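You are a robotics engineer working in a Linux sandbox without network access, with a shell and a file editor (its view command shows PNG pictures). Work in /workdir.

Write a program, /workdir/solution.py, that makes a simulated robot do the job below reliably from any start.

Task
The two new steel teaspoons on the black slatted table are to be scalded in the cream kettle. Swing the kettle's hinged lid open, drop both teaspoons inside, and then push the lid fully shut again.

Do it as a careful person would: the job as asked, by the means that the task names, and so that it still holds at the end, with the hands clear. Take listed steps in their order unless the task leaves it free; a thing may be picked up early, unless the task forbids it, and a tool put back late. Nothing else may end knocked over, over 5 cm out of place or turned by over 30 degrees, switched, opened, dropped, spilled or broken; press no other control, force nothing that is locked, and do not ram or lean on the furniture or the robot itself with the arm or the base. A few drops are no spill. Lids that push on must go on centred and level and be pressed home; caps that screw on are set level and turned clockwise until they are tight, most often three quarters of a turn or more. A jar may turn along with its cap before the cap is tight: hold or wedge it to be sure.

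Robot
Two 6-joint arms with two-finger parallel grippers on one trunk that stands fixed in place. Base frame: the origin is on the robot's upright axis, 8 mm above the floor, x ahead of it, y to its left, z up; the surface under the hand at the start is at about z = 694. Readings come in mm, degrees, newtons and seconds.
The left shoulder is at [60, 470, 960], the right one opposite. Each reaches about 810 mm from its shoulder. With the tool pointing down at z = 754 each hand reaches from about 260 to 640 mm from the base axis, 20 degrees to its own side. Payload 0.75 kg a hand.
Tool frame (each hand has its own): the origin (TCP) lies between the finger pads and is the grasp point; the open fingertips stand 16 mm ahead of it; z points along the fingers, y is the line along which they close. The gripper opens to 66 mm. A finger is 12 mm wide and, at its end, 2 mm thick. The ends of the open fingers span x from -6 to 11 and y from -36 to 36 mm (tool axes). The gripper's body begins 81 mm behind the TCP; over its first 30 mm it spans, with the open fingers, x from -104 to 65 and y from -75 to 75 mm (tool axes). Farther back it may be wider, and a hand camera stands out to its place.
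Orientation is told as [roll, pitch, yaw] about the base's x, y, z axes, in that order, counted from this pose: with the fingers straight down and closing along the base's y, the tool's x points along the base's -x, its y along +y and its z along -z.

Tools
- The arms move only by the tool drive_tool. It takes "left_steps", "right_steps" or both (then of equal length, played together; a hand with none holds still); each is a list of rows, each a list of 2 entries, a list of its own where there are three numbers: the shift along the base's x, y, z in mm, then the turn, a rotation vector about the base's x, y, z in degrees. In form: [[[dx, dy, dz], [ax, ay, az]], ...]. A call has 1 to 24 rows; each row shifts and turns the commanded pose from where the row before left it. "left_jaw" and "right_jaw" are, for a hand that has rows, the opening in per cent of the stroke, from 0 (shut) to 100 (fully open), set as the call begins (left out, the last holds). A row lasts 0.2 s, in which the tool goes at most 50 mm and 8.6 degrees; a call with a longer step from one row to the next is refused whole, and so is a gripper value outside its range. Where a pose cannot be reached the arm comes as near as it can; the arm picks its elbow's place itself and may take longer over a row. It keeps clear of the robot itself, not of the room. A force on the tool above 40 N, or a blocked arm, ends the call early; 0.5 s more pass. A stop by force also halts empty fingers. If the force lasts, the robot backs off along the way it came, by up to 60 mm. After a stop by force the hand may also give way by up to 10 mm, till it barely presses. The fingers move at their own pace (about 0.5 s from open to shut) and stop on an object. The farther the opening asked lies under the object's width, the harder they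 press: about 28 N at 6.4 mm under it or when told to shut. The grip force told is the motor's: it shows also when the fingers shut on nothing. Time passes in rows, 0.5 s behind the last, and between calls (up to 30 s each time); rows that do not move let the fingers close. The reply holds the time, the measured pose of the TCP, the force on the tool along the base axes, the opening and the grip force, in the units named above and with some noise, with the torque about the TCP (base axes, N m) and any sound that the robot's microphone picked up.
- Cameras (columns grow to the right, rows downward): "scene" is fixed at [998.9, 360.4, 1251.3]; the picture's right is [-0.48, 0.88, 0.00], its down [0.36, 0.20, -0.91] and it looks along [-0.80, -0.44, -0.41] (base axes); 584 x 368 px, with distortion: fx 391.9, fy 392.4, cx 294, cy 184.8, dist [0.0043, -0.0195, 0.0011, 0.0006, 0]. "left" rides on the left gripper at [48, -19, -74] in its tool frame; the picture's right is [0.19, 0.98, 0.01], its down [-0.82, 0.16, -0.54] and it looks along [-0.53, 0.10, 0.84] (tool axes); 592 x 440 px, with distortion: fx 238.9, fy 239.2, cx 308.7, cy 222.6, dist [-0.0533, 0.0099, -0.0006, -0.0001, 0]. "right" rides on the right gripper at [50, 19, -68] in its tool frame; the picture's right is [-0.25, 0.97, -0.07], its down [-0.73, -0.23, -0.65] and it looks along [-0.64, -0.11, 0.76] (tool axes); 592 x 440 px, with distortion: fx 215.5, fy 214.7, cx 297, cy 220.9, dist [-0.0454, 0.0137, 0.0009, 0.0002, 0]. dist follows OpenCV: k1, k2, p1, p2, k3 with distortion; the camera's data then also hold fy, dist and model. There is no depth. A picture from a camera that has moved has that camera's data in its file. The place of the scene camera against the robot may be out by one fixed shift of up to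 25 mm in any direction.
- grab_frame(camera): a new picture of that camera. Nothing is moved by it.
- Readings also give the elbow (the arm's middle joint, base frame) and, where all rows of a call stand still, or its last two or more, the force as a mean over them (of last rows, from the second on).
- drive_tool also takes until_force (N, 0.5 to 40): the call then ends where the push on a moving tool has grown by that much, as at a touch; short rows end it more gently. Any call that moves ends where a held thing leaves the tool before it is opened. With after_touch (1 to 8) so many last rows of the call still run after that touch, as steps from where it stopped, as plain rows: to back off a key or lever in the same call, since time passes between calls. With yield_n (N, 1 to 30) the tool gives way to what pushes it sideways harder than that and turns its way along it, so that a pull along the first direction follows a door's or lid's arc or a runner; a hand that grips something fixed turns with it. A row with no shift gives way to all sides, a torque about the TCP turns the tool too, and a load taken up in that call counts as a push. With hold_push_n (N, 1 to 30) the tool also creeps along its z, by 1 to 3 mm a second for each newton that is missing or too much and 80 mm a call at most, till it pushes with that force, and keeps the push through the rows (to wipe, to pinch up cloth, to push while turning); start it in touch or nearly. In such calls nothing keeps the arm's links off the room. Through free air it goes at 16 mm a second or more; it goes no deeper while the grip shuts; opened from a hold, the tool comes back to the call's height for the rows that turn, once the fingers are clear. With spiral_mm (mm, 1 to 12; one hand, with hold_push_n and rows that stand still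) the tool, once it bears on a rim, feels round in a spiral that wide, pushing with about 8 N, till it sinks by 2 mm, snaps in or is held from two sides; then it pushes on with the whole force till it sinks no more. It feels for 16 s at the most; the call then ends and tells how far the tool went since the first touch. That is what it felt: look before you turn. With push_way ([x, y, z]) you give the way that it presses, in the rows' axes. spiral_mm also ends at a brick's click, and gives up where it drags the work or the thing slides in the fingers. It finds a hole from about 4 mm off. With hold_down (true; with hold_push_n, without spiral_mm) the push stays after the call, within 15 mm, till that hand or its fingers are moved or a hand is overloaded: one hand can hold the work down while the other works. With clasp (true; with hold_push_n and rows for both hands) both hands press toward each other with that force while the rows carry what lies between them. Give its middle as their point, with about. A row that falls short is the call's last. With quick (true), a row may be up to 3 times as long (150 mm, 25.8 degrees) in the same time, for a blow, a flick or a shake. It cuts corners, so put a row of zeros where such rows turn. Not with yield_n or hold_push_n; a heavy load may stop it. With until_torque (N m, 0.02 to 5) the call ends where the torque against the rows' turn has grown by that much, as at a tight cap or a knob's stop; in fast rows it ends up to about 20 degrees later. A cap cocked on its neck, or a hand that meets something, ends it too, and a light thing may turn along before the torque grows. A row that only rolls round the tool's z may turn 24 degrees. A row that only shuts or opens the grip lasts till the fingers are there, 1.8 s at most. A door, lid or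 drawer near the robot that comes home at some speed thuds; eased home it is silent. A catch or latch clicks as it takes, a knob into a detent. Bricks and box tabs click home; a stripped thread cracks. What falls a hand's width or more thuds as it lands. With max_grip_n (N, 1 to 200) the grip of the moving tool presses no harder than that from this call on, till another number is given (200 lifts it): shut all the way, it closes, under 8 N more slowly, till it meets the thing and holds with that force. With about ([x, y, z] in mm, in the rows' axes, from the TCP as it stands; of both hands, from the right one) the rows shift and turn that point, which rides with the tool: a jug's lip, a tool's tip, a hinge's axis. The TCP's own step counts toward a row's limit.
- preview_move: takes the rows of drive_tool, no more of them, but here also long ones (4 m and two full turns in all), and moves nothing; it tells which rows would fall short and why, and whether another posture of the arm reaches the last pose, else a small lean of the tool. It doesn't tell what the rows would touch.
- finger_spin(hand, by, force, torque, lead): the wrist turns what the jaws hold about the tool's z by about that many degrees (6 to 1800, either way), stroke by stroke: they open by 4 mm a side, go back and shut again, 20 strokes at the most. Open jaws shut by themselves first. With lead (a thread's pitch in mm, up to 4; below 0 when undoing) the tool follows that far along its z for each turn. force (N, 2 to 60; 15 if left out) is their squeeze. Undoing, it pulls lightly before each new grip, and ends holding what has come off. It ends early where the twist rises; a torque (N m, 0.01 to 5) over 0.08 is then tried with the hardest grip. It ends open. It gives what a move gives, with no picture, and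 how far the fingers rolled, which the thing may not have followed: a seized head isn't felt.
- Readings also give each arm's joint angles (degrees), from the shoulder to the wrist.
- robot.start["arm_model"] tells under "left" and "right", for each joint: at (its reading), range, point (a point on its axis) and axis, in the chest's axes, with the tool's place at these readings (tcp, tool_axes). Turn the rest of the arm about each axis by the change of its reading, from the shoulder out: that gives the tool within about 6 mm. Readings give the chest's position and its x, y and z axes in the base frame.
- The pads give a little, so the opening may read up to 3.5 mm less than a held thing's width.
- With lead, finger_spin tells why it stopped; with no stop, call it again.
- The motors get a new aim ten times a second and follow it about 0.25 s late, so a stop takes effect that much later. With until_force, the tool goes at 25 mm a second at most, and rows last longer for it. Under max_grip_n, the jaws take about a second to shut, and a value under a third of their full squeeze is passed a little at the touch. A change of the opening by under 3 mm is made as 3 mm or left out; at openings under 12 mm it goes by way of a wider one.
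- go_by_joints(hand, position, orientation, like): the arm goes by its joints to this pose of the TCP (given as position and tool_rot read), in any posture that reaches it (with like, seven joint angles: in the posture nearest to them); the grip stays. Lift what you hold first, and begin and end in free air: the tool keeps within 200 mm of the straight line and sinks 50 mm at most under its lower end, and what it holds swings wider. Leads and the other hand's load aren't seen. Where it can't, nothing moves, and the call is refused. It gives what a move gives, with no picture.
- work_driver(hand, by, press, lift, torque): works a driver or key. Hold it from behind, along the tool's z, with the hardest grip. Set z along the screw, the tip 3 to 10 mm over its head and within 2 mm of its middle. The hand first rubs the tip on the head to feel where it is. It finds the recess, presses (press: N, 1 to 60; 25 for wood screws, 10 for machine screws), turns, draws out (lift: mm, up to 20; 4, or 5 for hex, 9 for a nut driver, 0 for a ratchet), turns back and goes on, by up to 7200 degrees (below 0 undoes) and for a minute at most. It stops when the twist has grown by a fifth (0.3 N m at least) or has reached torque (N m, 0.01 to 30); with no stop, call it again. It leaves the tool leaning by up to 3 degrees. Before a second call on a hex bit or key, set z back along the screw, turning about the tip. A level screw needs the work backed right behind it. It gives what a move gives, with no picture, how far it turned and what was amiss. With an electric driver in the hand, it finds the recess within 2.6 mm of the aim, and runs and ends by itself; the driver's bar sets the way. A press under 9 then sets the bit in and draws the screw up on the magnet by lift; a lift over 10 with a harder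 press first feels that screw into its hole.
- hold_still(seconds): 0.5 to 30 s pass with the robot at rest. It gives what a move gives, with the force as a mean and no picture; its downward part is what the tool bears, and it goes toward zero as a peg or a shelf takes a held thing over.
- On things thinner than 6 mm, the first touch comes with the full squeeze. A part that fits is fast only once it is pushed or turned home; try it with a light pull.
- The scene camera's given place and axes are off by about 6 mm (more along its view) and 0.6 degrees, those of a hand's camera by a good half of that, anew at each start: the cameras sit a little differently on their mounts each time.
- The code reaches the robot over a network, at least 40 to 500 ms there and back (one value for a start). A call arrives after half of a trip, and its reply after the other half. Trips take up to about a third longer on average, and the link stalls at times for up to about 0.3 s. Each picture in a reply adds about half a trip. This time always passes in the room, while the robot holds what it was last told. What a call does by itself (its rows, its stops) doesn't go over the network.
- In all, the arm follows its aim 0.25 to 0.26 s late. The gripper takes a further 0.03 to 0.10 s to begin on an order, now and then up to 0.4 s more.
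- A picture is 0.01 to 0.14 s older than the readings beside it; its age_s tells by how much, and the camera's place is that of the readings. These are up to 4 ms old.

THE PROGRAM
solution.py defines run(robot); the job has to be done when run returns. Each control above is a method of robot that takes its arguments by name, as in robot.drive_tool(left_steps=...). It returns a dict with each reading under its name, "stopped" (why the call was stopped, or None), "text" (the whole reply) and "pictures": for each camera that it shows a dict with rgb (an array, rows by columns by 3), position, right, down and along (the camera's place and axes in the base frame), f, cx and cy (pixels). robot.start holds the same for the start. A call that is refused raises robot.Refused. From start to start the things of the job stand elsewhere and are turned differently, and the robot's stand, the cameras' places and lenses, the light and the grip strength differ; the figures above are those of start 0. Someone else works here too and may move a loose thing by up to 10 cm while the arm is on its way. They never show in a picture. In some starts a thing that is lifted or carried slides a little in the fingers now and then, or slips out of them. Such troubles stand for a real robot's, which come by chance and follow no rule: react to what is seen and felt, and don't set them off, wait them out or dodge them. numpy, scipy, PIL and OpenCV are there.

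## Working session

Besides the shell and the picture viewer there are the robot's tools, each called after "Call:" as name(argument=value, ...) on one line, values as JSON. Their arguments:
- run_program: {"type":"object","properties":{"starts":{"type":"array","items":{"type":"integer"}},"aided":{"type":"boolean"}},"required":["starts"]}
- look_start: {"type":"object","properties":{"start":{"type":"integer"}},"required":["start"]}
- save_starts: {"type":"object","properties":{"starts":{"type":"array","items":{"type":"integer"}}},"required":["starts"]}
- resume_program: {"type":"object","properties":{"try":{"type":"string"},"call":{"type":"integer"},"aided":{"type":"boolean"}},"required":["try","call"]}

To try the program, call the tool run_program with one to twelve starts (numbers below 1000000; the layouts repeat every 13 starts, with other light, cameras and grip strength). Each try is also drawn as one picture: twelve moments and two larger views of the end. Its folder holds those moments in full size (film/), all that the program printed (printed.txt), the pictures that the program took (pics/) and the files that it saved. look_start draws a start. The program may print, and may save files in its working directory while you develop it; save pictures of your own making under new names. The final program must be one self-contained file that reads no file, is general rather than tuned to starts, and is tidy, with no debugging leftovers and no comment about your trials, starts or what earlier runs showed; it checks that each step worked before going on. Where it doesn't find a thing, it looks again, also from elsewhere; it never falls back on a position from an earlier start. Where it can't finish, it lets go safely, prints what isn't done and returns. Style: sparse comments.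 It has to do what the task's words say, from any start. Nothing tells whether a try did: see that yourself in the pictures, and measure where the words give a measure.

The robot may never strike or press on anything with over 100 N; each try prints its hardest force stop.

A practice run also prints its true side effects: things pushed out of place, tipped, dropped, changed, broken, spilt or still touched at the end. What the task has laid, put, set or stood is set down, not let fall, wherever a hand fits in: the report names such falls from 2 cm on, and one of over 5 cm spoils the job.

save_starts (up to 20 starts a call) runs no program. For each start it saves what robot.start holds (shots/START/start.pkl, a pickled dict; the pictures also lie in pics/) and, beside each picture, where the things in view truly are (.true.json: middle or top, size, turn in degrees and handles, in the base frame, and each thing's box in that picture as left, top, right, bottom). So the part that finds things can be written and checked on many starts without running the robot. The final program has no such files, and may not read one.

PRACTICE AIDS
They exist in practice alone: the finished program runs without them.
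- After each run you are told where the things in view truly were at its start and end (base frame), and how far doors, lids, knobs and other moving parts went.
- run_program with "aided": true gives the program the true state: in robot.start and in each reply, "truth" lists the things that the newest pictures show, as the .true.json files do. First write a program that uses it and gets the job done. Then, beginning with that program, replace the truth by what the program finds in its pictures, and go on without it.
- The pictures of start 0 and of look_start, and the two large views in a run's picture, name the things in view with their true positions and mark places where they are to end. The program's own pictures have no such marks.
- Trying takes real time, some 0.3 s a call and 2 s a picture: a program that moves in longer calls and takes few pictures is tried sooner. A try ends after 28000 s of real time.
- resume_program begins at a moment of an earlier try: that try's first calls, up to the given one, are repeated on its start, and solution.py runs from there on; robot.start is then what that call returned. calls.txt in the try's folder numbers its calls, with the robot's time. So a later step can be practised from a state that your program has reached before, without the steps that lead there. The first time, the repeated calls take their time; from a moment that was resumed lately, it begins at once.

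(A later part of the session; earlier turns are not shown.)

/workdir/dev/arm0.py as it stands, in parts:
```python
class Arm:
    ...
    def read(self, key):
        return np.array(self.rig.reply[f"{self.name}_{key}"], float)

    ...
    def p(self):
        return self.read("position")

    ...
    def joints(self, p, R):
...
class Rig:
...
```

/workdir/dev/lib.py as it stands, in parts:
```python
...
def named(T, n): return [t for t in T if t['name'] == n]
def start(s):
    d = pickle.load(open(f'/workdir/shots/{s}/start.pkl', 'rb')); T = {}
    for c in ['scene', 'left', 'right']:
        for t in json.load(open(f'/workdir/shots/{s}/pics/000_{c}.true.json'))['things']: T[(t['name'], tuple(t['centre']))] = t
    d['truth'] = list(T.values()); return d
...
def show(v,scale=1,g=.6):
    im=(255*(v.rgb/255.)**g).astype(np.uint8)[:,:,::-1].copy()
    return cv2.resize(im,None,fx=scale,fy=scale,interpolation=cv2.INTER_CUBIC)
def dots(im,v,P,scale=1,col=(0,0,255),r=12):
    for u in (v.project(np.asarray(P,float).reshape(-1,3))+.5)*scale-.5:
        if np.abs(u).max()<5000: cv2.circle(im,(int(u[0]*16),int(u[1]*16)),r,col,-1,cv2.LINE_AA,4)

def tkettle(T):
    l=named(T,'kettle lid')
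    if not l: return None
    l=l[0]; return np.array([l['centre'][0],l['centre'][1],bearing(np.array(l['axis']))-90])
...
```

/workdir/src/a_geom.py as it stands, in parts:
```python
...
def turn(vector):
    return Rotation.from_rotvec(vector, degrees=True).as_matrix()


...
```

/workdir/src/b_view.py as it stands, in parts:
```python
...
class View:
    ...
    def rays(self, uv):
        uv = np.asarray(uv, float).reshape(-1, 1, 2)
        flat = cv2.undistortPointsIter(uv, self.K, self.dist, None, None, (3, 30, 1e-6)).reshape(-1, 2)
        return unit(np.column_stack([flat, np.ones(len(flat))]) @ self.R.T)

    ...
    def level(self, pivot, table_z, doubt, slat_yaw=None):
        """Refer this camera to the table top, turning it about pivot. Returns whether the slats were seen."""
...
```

```bash
cd /workdir && cat dev/arm0.py dev/lib.py dev/rec.py dev/mont.py dev/t9.py; cat solution.py | tail -90
```

```text
class Arm:
    LIMITS = np.array([[-120, 120], [-60, 66], [25, 160], [-120, 120], [12, 121], [-168, 168]])

    def __init__(self, rig, name):
        self.rig, self.name = rig, name
        model = rig.robot.start["arm_model"][name] if "arm_model" in rig.robot.start else MODEL[name]
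        points = np.array(model["point"])
        self.shoulder = points[1] + rig.reply["chest position"]
        self.upper = np.linalg.norm(points[3] - points[1])
        self.fore = np.linalg.norm(points[5] - points[3])
        self.hand = np.linalg.norm(model["tcp"] - points[5])
        self.crank = 11.23
        self.side = np.sign(self.shoulder[1])

    def read(self, key):
        return np.array(self.rig.reply[f"{self.name}_{key}"], float)

    @property
    def p(self):
        return self.read("position")

    @property
    def R(self):
        return Rotation.from_euler("xyz", self.read("tool_rot"), degrees=True).as_matrix() @ pointing(0)

    def joints(self, p, R):
        w = p - self.hand * R[:, 2] - self.shoulder
        d = np.linalg.norm(w)
        bend = np.arccos(np.clip((d * d - self.upper ** 2 - self.fore ** 2) / (2 * self.upper * self.fore), -1, 1))
        lift = np.arccos(w[2] / d) - np.arctan2(self.fore * np.sin(bend), self.upper + self.fore * np.cos(bend))
        q = [bearing(w), np.degrees(lift) - self.crank, np.degrees(bend) + self.crank]
        W = (turn(q[0] * UP) @ turn([0, q[1] + q[2], 0])).T @ R
        return np.r_[q, np.degrees([np.arctan2(W[1, 2], W[0, 2]), np.arccos(W[2, 2]), np.arctan2(W[2, 1], -W[2, 0])])]

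    def pose(self, q):
        base = turn(q[0] * UP)
        fore = base @ turn([0, q[1] + q[2], 0])
        R = fore @ Rotation.from_euler("ZYZ", q[3:], degrees=True).as_matrix()
        upper = base @ turn([0, q[1] + self.crank, 0])
        return self.shoulder + self.upper * upper[:, 2] + self.fore * fore[:, 2] + self.hand * R[:, 2], R

    def ok(self,p,R):
        q=self.joints(p,R); return np.all(q>self.LIMITS[:,0]) and np.all(q<self.LIMITS[:,1]) and q[2]>40

    def follow(self, poses, **options):
        poses = [(self.p, self.R)] + poses
        rows = [[(b[0] - a[0]).tolist(), turn_of(b[1] @ a[1].T).tolist()] for a, b in zip(poses, poses[1:])] + [STILL]
        for i in range(0, len(rows), 24):
            self.rig.reply = self.rig.robot.drive_tool(**{f"{self.name}_steps": rows[i:i + 24]}, **options)

    def swing(self, p, R):
        a, b = self.joints(self.p, self.R), self.joints(p, R)
        dense = [self.pose(q) for q in np.linspace(a, b, 21)]
        n = 20 * max(max(np.linalg.norm(v[0] - u[0]) / 40, np.linalg.norm(turn_of(v[1] @ u[1].T)) / 8) for u, v in zip(dense, dense[1:]))
        self.follow([self.pose(q) for q in np.linspace(a, b, int(n) + 2)[1:]])
    def line(self,p,R):
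        w=turn_of(R@self.R.T); n=int(max(np.linalg.norm(p-self.p)/35,np.linalg.norm(w)/8))+1
        self.follow([(self.p+(p-self.p)*k/n,turn(w*k/n)@self.R) for k in range(1,n+1)])
    def jaw(self,v):
        self.rig.reply = self.rig.robot.drive_tool(**{f"{self.name}_steps": [STILL]*2, f"{self.name}_jaw":v})
class Rig:
    def __init__(self,robot): self.robot=robot; self.reply=robot.start
import glob, pickle, json, sys, os
sys.path.insert(0,'/workdir/dev')
from mont import mont
exec(''.join(open(f).read() for f in sorted(glob.glob('/workdir/src/*.py'))))
np.set_printoptions(suppress=True,linewidth=220,precision=2)
def tool_R(rpy): return Rotation.from_euler('xyz', rpy, degrees=True).as_matrix() @ pointing(0)
def named(T, n): return [t for t in T if t['name'] == n]
def start(s):
    d = pickle.load(open(f'/workdir/shots/{s}/start.pkl', 'rb')); T = {}
    for c in ['scene', 'left', 'right']:
        for t in json.load(open(f'/workdir/shots/{s}/pics/000_{c}.true.json'))['things']: T[(t['name'], tuple(t['centre']))] = t
    d['truth'] = list(T.values()); return d
def frames(run):
    log=pickle.load(open(f'/workdir/runs/{run}/log.pkl','rb')); last=None; out=[]; shift={}
    for i,(n,kw,o) in enumerate(log):
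        if 'left_position' in o: last=o
        if n=='grab_frame':
            h=kw['camera']; f=dict(i=i,cam=h,pic=o['pictures'][h],st=last,truth=o.get('truth'),truth0=log[0][2].get('truth'),run=run,cal=False)
            if h!='scene':
                f['p'],f['R'],f['w']=np.array(last[h+'_position']),tool_R(last[h+'_tool_rot']),last[h+'_gripper_width']
                if h not in shift:
                    if f['w']>60: shift[h]=View(f['pic']).finger_shift(f['p'],f['R'],f['w'])[0]
                    continue
                f['shift']=shift[h]
            out.append(f)
    return out
_Y={}
def slatyaw(run):
    if run not in _Y:
        v=View(pickle.load(open(f'/workdir/runs/{run}/log.pkl','rb'))[0][2]['pictures']['scene']); v.level(v.p.copy(),717,50); _Y[run]=v.slat_yaw
    return _Y[run]
def view(f,z=702,doubt=35):
    v=View(f['pic'])
    if f['cam']=='scene': ok=v.level(v.p.copy(),z+15,50)
    else:
        v.p=v.p-f['R']@f['shift']; v.hide_fingers(f['p'],f['R'],f['w']); ok=v.level(f['p'],z,doubt,slatyaw(f['run']))
    return v if ok else None
def show(v,scale=1,g=.6):
    im=(255*(v.rgb/255.)**g).astype(np.uint8)[:,:,::-1].copy()
    return cv2.resize(im,None,fx=scale,fy=scale,interpolation=cv2.INTER_CUBIC)
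def dots(im,v,P,scale=1,col=(0,0,255),r=12):
    for u in (v.project(np.asarray(P,float).reshape(-1,3))+.5)*scale-.5:
        if np.abs(u).max()<5000: cv2.circle(im,(int(u[0]*16),int(u[1]*16)),r,col,-1,cv2.LINE_AA,4)

def tkettle(T):
    l=named(T,'kettle lid')
    if not l: return None
    l=l[0]; return np.array([l['centre'][0],l['centre'][1],bearing(np.array(l['axis']))-90])
def loadviews(n='views5.pkl'):
    V=[]
    for d in pickle.load(open(n,'rb')):
        v=View.__new__(View); v.__dict__=d; V.append(v)
    return V


_run = run
class _Rec:
    def __init__(s, r):
        s._r = r; s.start = r.start; s.Refused = r.Refused; s.log = [('start', {}, r.start)]
    def __getattr__(s, n):
        f = getattr(s._r, n)
        def g(**kw):
            o = f(**kw); s.log.append((n, kw, o))
            if o.get('stopped'): print('   [%d] STOP' % (len(s.log) - 1), o['stopped'][:150])
            for k, v in o.items():
                if any(w in k for w in ('sound', 'short', 'heard', 'micro')): print('   [%d]' % (len(s.log) - 1), k, v)
            return o
        return g
def run(robot):
    import pickle
    global _R
    _R = _Rec(robot)
    try: _run(_R)
    finally: pickle.dump(_R.log, open('log.pkl', 'wb'))
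import sys, cv2, numpy as np
def mont(files, out, cols=3, w=640, h=476, labels=None):
    ims=[]
    for i,f in enumerate(files):
        im=cv2.imread(f) if isinstance(f,str) else f
        im=cv2.resize(im,(w,h),interpolation=cv2.INTER_CUBIC).copy()
        lab = labels[i] if labels else (f.split('/')[-1] if isinstance(f,str) else str(i))
        cv2.putText(im,lab,(5,20),0,0.6,(0,255,255),1); ims.append(im)
    while len(ims)%cols: ims.append(np.zeros_like(ims[0]))
    cv2.imwrite(out,np.vstack([np.hstack(ims[i:i+cols]) for i in range(0,len(ims),cols)]))
if __name__=='__main__':
    mont(sys.argv[3:],sys.argv[1],int(sys.argv[2]))
from lib import *
from scipy.optimize import minimize
V=[v for v in loadviews() if v.k is not None and (v.cam=='scene' or (v.cam=='right' and v.p[2]>290) or (v.cam=='left' and 300<v.p[2]<345))]
def arc(r,z,a): return heading(a)*np.reshape(r,(-1,1))+z*UP
def parts(name,m,cam):
    D=np.hypot(*cam[:2]); az=bearing(cam)
    if name=='lid': return [arc(m[1],m[2],np.linspace(-138,138,50))+[m[0],0,0]]
    if name=='cut': return [np.linspace([m[0],-33,m[1]],[m[0],33,m[1]],14)]
    if name=='knob': return [arc(m[1],m[2],np.linspace(0,360,25))+[m[0],0,0]]
    if name in('spout','inner'):
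        a=np.linspace(-38,38,25); g=np.exp(-(a/m[2])**2); return [arc(m[0]+m[1]*g,m[3],180+a)+(m[4]*g)[:,None]*UP]
    if name=='body':
        r0,z0,r1,z1=m; rH=r0+(r1-r0)*(cam[2]-z0)/(z1-z0); d=np.degrees(np.arccos(min(rH/D,.999)))
        a=arc(r0,z0,az+np.linspace(-d,d,20)); b=arc(r1,z1,az+np.linspace(-d,d,16))
        return [a,b,np.linspace(a[0],b[0],15),np.linspace(a[-1],b[-1],15)]
    if name=='hinge': return [np.linspace([m[0],-13,m[1]],[m[0],13,m[1]],6)]
    if name in('arm','grip'):
        A,B=(np.array([66,0,m[0]]),np.array([102,0,m[1]])) if name=='arm' else (np.array([m[0],0,150]),np.array([m[1],0,75]))
        n=unit(np.cross(B-A,cam-A))*m[2]; return [np.linspace(A+n,B+n,8),np.linspace(A-n,B-n,8)]
M=dict(lid=[-1,57.5,199],cut=[-46,200],knob=[-16.5,10.5,222],spout=[57,25,18,196,0],inner=[53,25,18,196,0],body=[76,22,57,192],hinge=[61,199],arm=[178,178,10],grip=[124,119,10])
def sc(v,k,names,M,blur):
    Rk=turn(k[2]*UP); o=np.array([k[0],k[1],0]); cam=(v.p-o)@Rk
    L=[l@Rk.T+o for n in names for l in parts(n,M[n],cam)]
    return v.support(np.vstack([l[:-1] for l in L])[None],np.vstack([l[1:] for l in L])[None],blur).mean()
for v in V:
    v.f=v.k.copy()
    if v.cam=='scene':
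        G=v.k+grid(span(24,3),span(24,3),[0]); v.f=G[np.argmax([sc(v,k,['body','lid'],M,1.5) for k in G])]
for blur in (2,1.2,.6,.6):
    for v in V:
        v.fields.clear()
        r=minimize(lambda k:-sc(v,k,M,M,blur),v.f,method='Nelder-Mead',options=dict(initial_simplex=np.vstack([v.f,v.f+np.eye(3)*blur]),xatol=.05,fatol=1e-3)); v.f=r.x; v.s=-r.fun
    for n in M:
        m=np.array(M[n],float); W=[v for v in V if v.cam=='right' or n in('body','arm','grip','knob')]
        r=minimize(lambda m:-np.mean([sc(v,v.f,[n],{n:m},blur) for v in W]),m,method='Nelder-Mead',options=dict(initial_simplex=np.vstack([m,m+np.eye(len(m))*blur]),xatol=.05,fatol=1e-3)); M[n]=r.x
        if blur<1: print(n,r.x,round(-r.fun,2),end='; ')
    print()
for c in('scene','right','left'):
    E=np.array([v.f-v.k for v in V if v.cam==c]); E2=np.array([(v.f-v.k)@turn(v.k[2]*UP) for v in V if v.cam==c]); print(c,E.mean(0),E2.mean(0),E.std(0),np.sort([v.s for v in V if v.cam==c]))
ims=[]
for v in [V[i] for i in (0,1,4,5,8,11,15,19)]:
    im=show(v,3); k=v.f; Rk=turn(k[2]*UP); o=np.array([k[0],k[1],0])
    P=np.vstack([l for n in M for l in parts(n,M[n],(v.p-o)@Rk)])@Rk.T+o; dots(im,v,P,3)
    u=v.project(P)*3; c=(u.min(0)+u.max(0))/2; w=int(np.ptp(u,axis=0).max()*1.1); ims.append(cv2.getRectSubPix(im,(w,w),tuple(c)))
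mont(ims,'m1.png',4,450,450)
        W = (turn(q[0] * UP) @ turn([0, q[1] + q[2], 0])).T @ R
        return np.r_[q, np.degrees([np.arctan2(W[1, 2], W[0, 2]), np.arccos(W[2, 2]), np.arctan2(W[2, 1], -W[2, 0])])]

    def pose(self, q):
        base = turn(q[0] * UP)
        fore = base @ turn([0, q[1] + q[2], 0])
        R = fore @ Rotation.from_euler("ZYZ", q[3:], degrees=True).as_matrix()
        upper = base @ turn([0, q[1] + self.crank, 0])
        return self.shoulder + self.upper * upper[:, 2] + self.fore * fore[:, 2] + self.hand * R[:, 2], R

    def ok(self,p,R):
        q=self.joints(p,R); return np.all(q>self.LIMITS[:,0]) and np.all(q<self.LIMITS[:,1]) and q[2]>40

    def follow(self, poses, **options):
        poses = [(self.p, self.R)] + poses
        rows = [[(b[0] - a[0]).tolist(), turn_of(b[1] @ a[1].T).tolist()] for a, b in zip(poses, poses[1:])] + [STILL]
        for i in range(0, len(rows), 24):
            self.rig.reply = self.rig.robot.drive_tool(**{f"{self.name}_steps": rows[i:i + 24]}, **options)

    def swing(self, p, R):
        a, b = self.joints(self.p, self.R), self.joints(p, R)
        dense = [self.pose(q) for q in np.linspace(a, b, 21)]
        n = 20 * max(max(np.linalg.norm(v[0] - u[0]) / 40, np.linalg.norm(turn_of(v[1] @ u[1].T)) / 8) for u, v in zip(dense, dense[1:]))
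        self.follow([self.pose(q) for q in np.linspace(a, b, int(n) + 2)[1:]])
    def line(self,p,R):
        w=turn_of(R@self.R.T); n=int(max(np.linalg.norm(p-self.p)/35,np.linalg.norm(w)/8))+1
        self.follow([(self.p+(p-self.p)*k/n,turn(w*k/n)@self.R) for k in range(1,n+1)])
    def jaw(self,v):
        self.rig.reply = self.rig.robot.drive_tool(**{f"{self.name}_steps": [STILL]*2, f"{self.name}_jaw":v})
class Rig:
    def __init__(self,robot): self.robot=robot; self.reply=robot.start
def run(robot):
    rig=Rig(robot); L,Rr=Arm(rig,'left'),Arm(rig,'right')
    T=robot.start['truth']; K=[t for t in T if t['name']=='kettle'][0]; z=K['foot_top_z'][0]
    c=np.array([t for t in T if t['name']=='kettle lid'][0]['centre'])
    def park(a): a.swing(np.array([330,540*a.side,1120.]),pointing(75*a.side,20))
    def best(a,p,yaw,lo=0):
        for lean in range(lo,56,5):
            R=pointing(yaw,lean)
            if a.ok(p,R): return R
    for a in (L,Rr):
        park(a)
        for j in (25,60,100):
            a.jaw(j); robot.grab_frame(camera=a.name)
    robot.grab_frame(camera='scene')
    a=Rr; yaw=bearing(c-a.shoulder)
    for back,up in ((60,170),(20,110),(0,65)):
        p=c-back*heading(yaw)+up*UP; R=best(a,p,yaw)
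        if R is not None: a.swing(p,R); robot.grab_frame(camera=a.name)
    a.line(a.p+[-40,-40,80],a.R); park(a)
    a=L
    a.swing(np.array([380,230,z+330]),pointing(-15)); robot.grab_frame(camera=a.name)
    a.swing(np.array([400,270,z+280]),pointing(-90,15)); robot.grab_frame(camera=a.name)
    for t in T:
        if t['name']!='teaspoon': continue
        g=np.array(t['handles'][0]); g[2]=z
        for a in (L,Rr):
            if np.linalg.norm((g-c)[:2])<200 or np.linalg.norm((g-K['handles'][0])[:2])<140: continue
            out=np.cross(unit((g-a.shoulder)*[1,1,0]),UP)
            cand=[turn(out*l)@pointing(t['yaw']+f) for l in (0,10,20) for f in (0,180)]
            cand=[R for R in cand if a.ok(g+60*UP,R) and a.ok(g+290*UP,R)]
            if not cand: continue
            if a is Rr: park(L)
            R=cand[0]; a.swing(g+290*UP,R)
            for up in (130,60):
                a.line(g+up*UP,R); robot.grab_frame(camera=a.name)
            a.line(g+290*UP,R)
            if a is Rr: park(a)
            break


_run = run
class _Rec:
    def __init__(s, r):
        s._r = r; s.start = r.start; s.Refused = r.Refused; s.log = [('start', {}, r.start)]
    def __getattr__(s, n):
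        f = getattr(s._r, n)
        def g(**kw):
            o = f(**kw); s.log.append((n, kw, o))
            if o.get('stopped'): print('   [%d] STOP' % (len(s.log) - 1), o['stopped'][:150])
            for k, v in o.items():
                if any(w in k for w in ('sound', 'short', 'heard', 'micro')): print('   [%d]' % (len(s.log) - 1), k, v)
            return o
        return g
def run(robot):
    import pickle
    global _R
    _R = _Rec(robot)
    try: _run(_R)
    finally: pickle.dump(_R.log, open('log.pkl', 'wb'))
```

View /workdir/dev/m1.png

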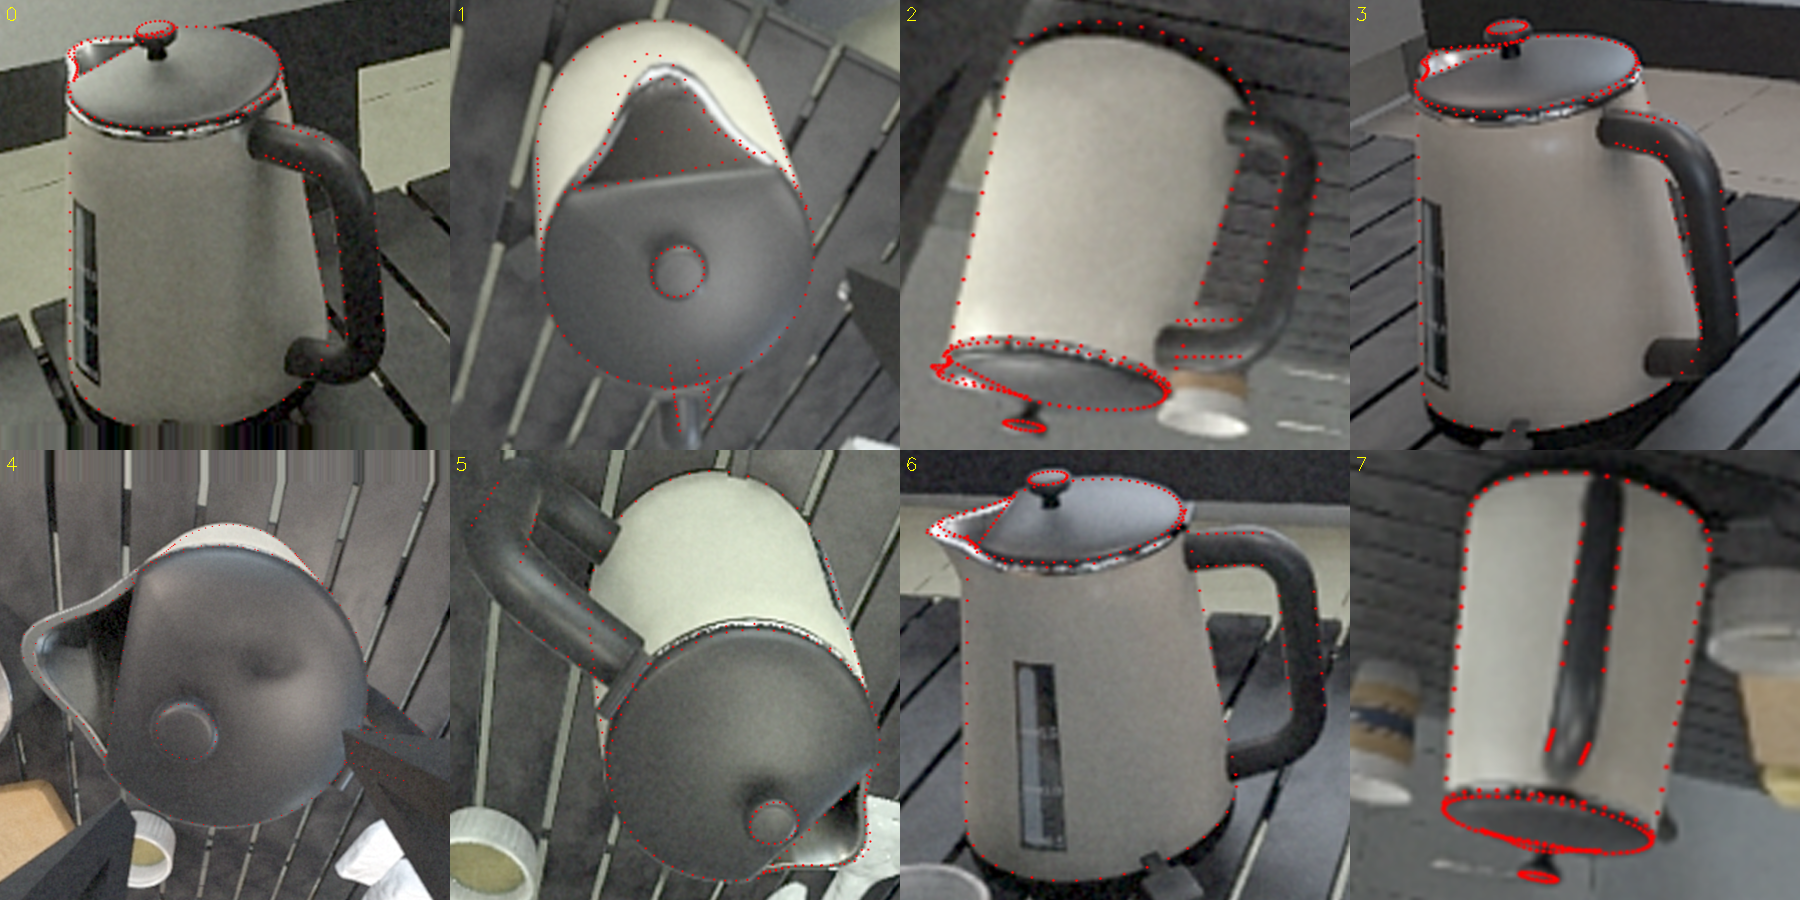

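View /workdir/start0/pics/000_scene.png

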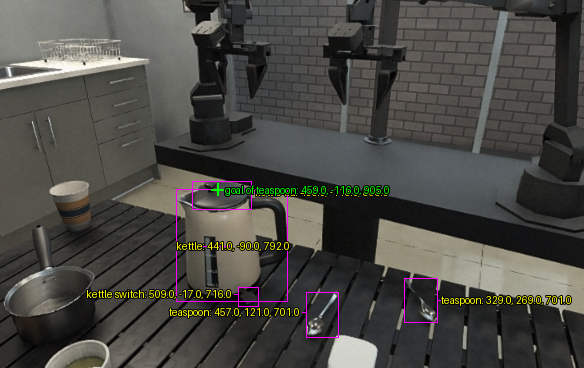

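```bash
cd /workdir/dev && python -c "
from lib import *
d=start(0)
for t in d['truth']:
    if t['name'] in ('kettle','kettle lid','teaspoon') or 'kettle' in t['name']: print(t)
for s in range(13):
    d=start(s); T=d['truth']; k=tkettle(T)
    print(s,k,[(np.round(t['centre'][:2]).tolist(),round(t['yaw'])) for t in named(T,'teaspoon')])
print(d['arm_model']['left'])
"
```

```text
{'name': 'kettle lid', 'centre': [456.0, -113.0, 893.0], 'handles': [[466.0, -127.0, 916.0]], 'moves': 'turns', 'axis': [-0.84, -0.55, 0.0], 'pivot': [425.0, -65.0, 893.0], 'now': -0.0, 'shut_open': [0.0, 82.0], 'box': [291, 169, 353, 236]}
{'name': 'teaspoon', 'centre': [457.0, 121.0, 701.0], 'size': [140.0, 29.0, 14.0], 'yaw': 3.0, 'tilt': 0, 'foot_top_z': [694.0, 708.0], 'handles': [[437.0, 120.0, 701.0]], 'box': [421, 90, 439, 160]}
{'name': 'kettle', 'centre': [441.0, -90.0, 792.0], 'size': [219.0, 156.0, 196.0], 'yaw': 123.0, 'tilt': 0, 'foot_top_z': [694.0, 890.0], 'handles': [[390.0, -11.0, 807.0]], 'box': [279, 107, 408, 235]}
{'name': 'teaspoon', 'centre': [329.0, 269.0, 701.0], 'size': [140.0, 29.0, 14.0], 'yaw': 35.0, 'tilt': 0, 'foot_top_z': [694.0, 708.0], 'handles': [[313.0, 258.0, 701.0]], 'box': [531, -4, 563, 69]}
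{'name': 'kettle switch', 'centre': [509.0, -17.0, 716.0], 'handles': [[511.0, -12.0, 720.0]], 'moves': 'turns', 'axis': [-0.89, 0.45, 0.0], 'pivot': [491.0, -52.0, 716.0], 'now': -0.0, 'shut_open': [0.0, 14.0]}
0 [ 456.   -113.   -236.78] [([457.0, 121.0], 3), ([329.0, 269.0], 35)]
1 [ 367.   -168.     31.46] [([359.0, 71.0], -68), ([365.0, 280.0], -1)]
2 [ 501.   -285.     74.85] [([417.0, -25.0], 49), ([413.0, 162.0], -50)]
3 [ 485.   -35.  -103.9] [([382.0, 187.0], -56), ([306.0, 234.0], -86)]
4 [ 496.   -257.   -262.52] [([365.0, 91.0], -18), ([452.0, 241.0], 119)]
5 [488. -12. -90.] [([318.0, 114.0], -79), ([382.0, 246.0], -74)]
6 [ 437.   -203.    -13.34] [([435.0, -49.0], -26), ([437.0, 118.0], -42)]
7 [ 401.    -64.   -199.89] [([297.0, 100.0], -11), ([419.0, 200.0], -106)]
8 [ 544.    -94.   -118.11] [([391.0, 62.0], -35), ([431.0, 274.0], 73)]
9 [ 354.   -170.    -17.53] [([399.0, 3.0], 18), ([376.0, 108.0], -37)]
10 [ 450.   -201.     82.52] [([370.0, 98.0], 104), ([421.0, 276.0], -101)]
11 [ 418.   -245.   -176.57] [([388.0, 4.0], 156), ([508.0, 23.0], -98)]
12 [ 409.   -189.    -89.43] [([392.0, 54.0], -32), ([353.0, 176.0], 26)]
{'at': [61.24, 23.84, 0.01, 51.52, -0.02, 105.37, 61.15], 'range': [[-175.0, 175.0], [-104.0, 70.0], [0.0, 0.0], [2.0, 178.0], [-175.0, 175.0], [-105.0, 126.0], [-175.0, 175.0]], 'point': [[60.0, 470.0, -48.0], [60.0, 470.0, 0.0], [60.0, 470.0, 0.0], [144.6, 315.9, 250.3], [237.7, 146.3, 300.9], [284.2, 61.5, 326.1], [283.6, 62.7, 221.4]], 'axis': [[0.0, 0.0, -1.0], [0.8766, 0.4812, 0.0], [0.0, 0.0, 0.0], [0.8766, 0.4812, 0.0], [-0.4656, 0.8482, -0.2527], [0.8766, 0.4813, 0.0004], [0.0058, -0.0114, 0.9999]], 'slides': [False, False, False, False, False, False, False], 'tcp': [283.1, 63.8, 126.4], 'tool_axes': [[-1.0, 0.0006, 0.005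], [0.0007, 0.9999, 0.0114], [-0.005, 0.0114, -0.9999]]}
```

```bash
cd /workdir/dev && cat > t10.py <<'E'
from lib import *
exec(open('arm0.py').read())
class Rb: pass
for s in range(1,13):
    log=pickle.load(open(f'/workdir/runs/005_start{s}/log.pkl','rb'))
    r=Rb(); r.start=log[0][2]; rig=Rig(r)
    for h in ('left','right'):
        rig.reply=r.start; a=Arm(rig,h); p,R=a.p,a.R; E=[];D=[]
        for n,kw,o in log:
            if h+'_steps' in kw:
                Q=[a.joints(p,R)]
                for d,w in kw[h+'_steps']:
                    if np.abs(d).max()>0: p=p+d; R=turn(w)@R; Q.append(a.joints(p,R))
                if len(Q)<2: continue
                rig.reply=o; E.append(Q[-1]-a.joints(a.p,a.R)); D.append(Q[-1]-Q[-2])
        E=np.array(E);D=np.array(D)
        if s==1: print(np.hstack([E,D]))
        hi=np.array([np.median(E[D[:,j]>.5,j]) if (D[:,j]>.5).any() else np.nan for j in range(6)]); lo=np.array([np.median(E[D[:,j]<-.5,j]) if (D[:,j]<-.5).any() else np.nan for j in range(6)])
        print(s,h,(hi-lo)/2,(hi+lo)/2)
d=start(0); v=View(d['pictures']['scene']); v.level(v.p.copy(),717,50)
for uv in ([160,147],[400,200],[583,240]):
    r=v.rays([uv])[0]
    print([ (v.p+r*(z-v.p[2])/r[2]).round() for z in (100,120,139,160)])
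im=show(v,2.5)
for x in (0,60,120,160,200): dots(im,v,np.linspace([x,-700,139],[x,700,139],71),2.5)
dots(im,v,np.linspace([60,-470,139],[60,-470,266],7),2.5,(0,255,0),24);dots(im,v,np.linspace([60,470,139],[60,470,266],7),2.5,(0,255,0),24);dots(im,v,np.linspace([0,0,139],[0,0,266],7),2.5,(0,255,0),24)
cv2.imwrite('m1.png',im)
E
python t10.py
```

```text
[[ 0.38 -0.7   1.18 -0.1  -0.73 -0.74  4.1  -2.53  2.73  1.28 -0.64 -0.77]
 [-0.45  1.09 -0.86  0.55 -0.32 -0.33 -3.14  2.25 -1.25 -1.62 -0.52  4.14]
 [-0.74 -1.45  1.28  0.78 -2.56 -0.68  1.19 -0.19  1.27 -1.36 -1.58  8.54]
 [-0.59  0.96 -1.34  1.39  0.06 -0.89 -4.91  3.41 -5.7   2.74  3.3  -9.22]
 [-0.41  1.02 -0.33  1.03 -0.89 -1.24  0.11  2.97  1.63 -0.18 -4.5  -0.05]
 [-0.23  1.17 -0.62  0.9  -0.7  -1.03  0.06  2.82  0.39 -0.15 -3.17  0.06]
 [-0.35 -1.23 -1.36  1.05 -0.06 -0.65  0.03 -0.79 -5.04 -0.04  5.83  0.12]
 [ 0.02 -0.49  0.11  0.5  -0.45 -0.49  1.93 -3.03  3.75  0.15 -0.74 -5.58]
 [-0.25  2.23 -0.89  0.35 -0.19 -0.74  0.35  4.26  2.36 -0.5  -6.6   0.55]
 [-0.33  1.92 -1.36  0.8   0.26 -1.14 -0.09  4.77 -0.5  -0.09 -3.6   0.02]
 [-0.57 -0.84 -0.53  0.9  -0.15 -0.85 -0.01 -1.86 -4.37  0.02  6.18  0.04]]
1 left [0.27 0.95 0.72 0.05 0.26 0.03] [-0.25  0.18 -0.62  0.6  -0.32 -0.71]
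[[-0.57 -0.79  0.57  0.38 -0.64  0.16 -3.98 -2.01  1.67 -1.91 -0.32  3.35]
 [ 0.54  0.6  -0.39 -0.64  0.11 -0.04  2.84  1.36 -1.02  1.21  0.05 -4.49]
 [ 0.12  0.61 -0.02 -0.64 -0.58 -0.08  0.39  4.47  0.14 -0.65 -4.55 -0.06]
 [ 0.33  0.82 -0.12 -0.66 -0.19  0.4  -0.18  2.63  0.83 -0.01 -3.61 -0.  ]
 [ 0.33 -1.39  0.18 -0.63  0.23  0.37 -0.02 -3.98  0.03  0.    3.95 -0.06]
 [-0.63 -1.01  0.63  0.41  0.11  0.17 -2.86 -1.42  0.68 -1.18  0.39  4.47]]
1 right [ 0.57  0.81  0.48 -0.51  0.31  0.1 ] [-0.03 -0.2   0.09 -0.13 -0.08  0.06]
2 left [ 0.1   0.95  0.79 -0.3   0.43  0.03] [ 0.04 -0.56 -0.63 -0.25  0.05  0.07]
2 right [ 0.25  0.88  0.73 -0.21 -0.29  0.12] [-0.19 -0.02 -0.63  0.1  -0.09  0.07]
3 left [0.31 1.32 0.51 0.41 0.52 0.66] [-0.48 -0.25  0.44  1.05 -1.5  -0.93]
3 right [ 0.35  1.18  0.73 -0.02 -0.42  0.08] [-0.82 -0.58 -0.12  0.85 -0.14 -0.24]
4 left [ 0.34  1.34  0.86 -0.15  0.44  0.26] [-0.15  0.18 -0.25  0.51 -0.32 -0.36]
4 right [ 0.35  1.14  0.84 -0.32  0.2  -0.14] [-0.06 -0.37  0.09 -0.12 -0.27  0.12]
5 left [0.23 1.1  0.6  0.01 0.37 0.14] [-0.43 -0.25  0.13  0.6  -1.   -0.61]
5 right [ 0.33  0.72  0.65 -0.08 -0.47 -0.02] [-0.87 -0.84  0.05  0.92  0.16 -0.48]
6 left [ 0.12  1.08  1.18 -0.02  0.21  0.18] [-0.58  0.17  0.25  0.66 -0.18 -0.83]
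6 right [ 0.48  0.9   0.97 -0.45  0.15  0.19] [-0.13  0.02 -0.78 -0.12  0.35  0.06]
7 left [ 0.31  1.01  0.01 -0.08 -0.06  0.12] [-0.42 -0.4   0.87  0.61 -2.24 -0.51]
7 right [ 0.28  0.62  0.78 -0.37 -0.04  0.43] [ 0.26 -0.19  0.09 -0.39 -0.45  0.39]
8 left [ 0.3   1.24  1.03 -0.03  0.24  0.08] [-0.26  0.35 -0.78  0.57  0.32 -0.39]
8 right [ 0.31  1.22  0.85  0.14 -0.25  0.15] [-0.75 -1.03  0.35  1.04 -0.61 -0.5 ]
9 left [ 0.13  0.95  0.91 -0.07  0.26  0.3 ] [-0.4   0.14  0.12  0.6  -0.21 -0.5 ]
9 right [ 0.53  0.79  0.27 -0.44  0.18  0.12] [-0.15 -0.16 -0.17 -0.1  -0.11 -0.05]
10 left [-0.18  1.5   0.42 -0.3   0.31 -0.26] [-0.04 -0.95  1.    0.37 -2.06 -0.15]
10 right [ 0.6   0.58  0.26 -0.45  0.39  0.08] [ 0.22 -0.22  0.32 -0.42 -0.38  0.34]
11 left [-0.12  0.75  0.1   0.29 -0.22  0.16] [-0.19 -0.56  0.46  0.45 -1.39 -0.22]
11 right [ 0.01  0.98  0.65 -0.15  0.18  0.29] [-0.06 -0.15 -0.4   0.24  0.04  0.22]
12 left [ 0.02  1.12  0.37 -0.06  0.38  0.38] [-0.28  0.42 -0.41  0.63 -0.05 -0.04]
12 right [ 0.45  0.72  0.42 -0.48  0.31  0.28] [-0.28  0.19 -0.16  0.04  0.12 -0.15]
[array([ 110., -639.,  100.]), array([ 151., -593.,  120.]), array([ 189., -549.,  139.]), array([ 232., -501.,  160.])]
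[array([111., 177., 100.]), array([152., 186., 120.]), array([191., 194., 139.]), array([233., 202., 160.])]
[array([109., 557., 100.]), array([150., 548., 120.]), array([189., 539., 139.]), array([232., 530., 160.])]
```

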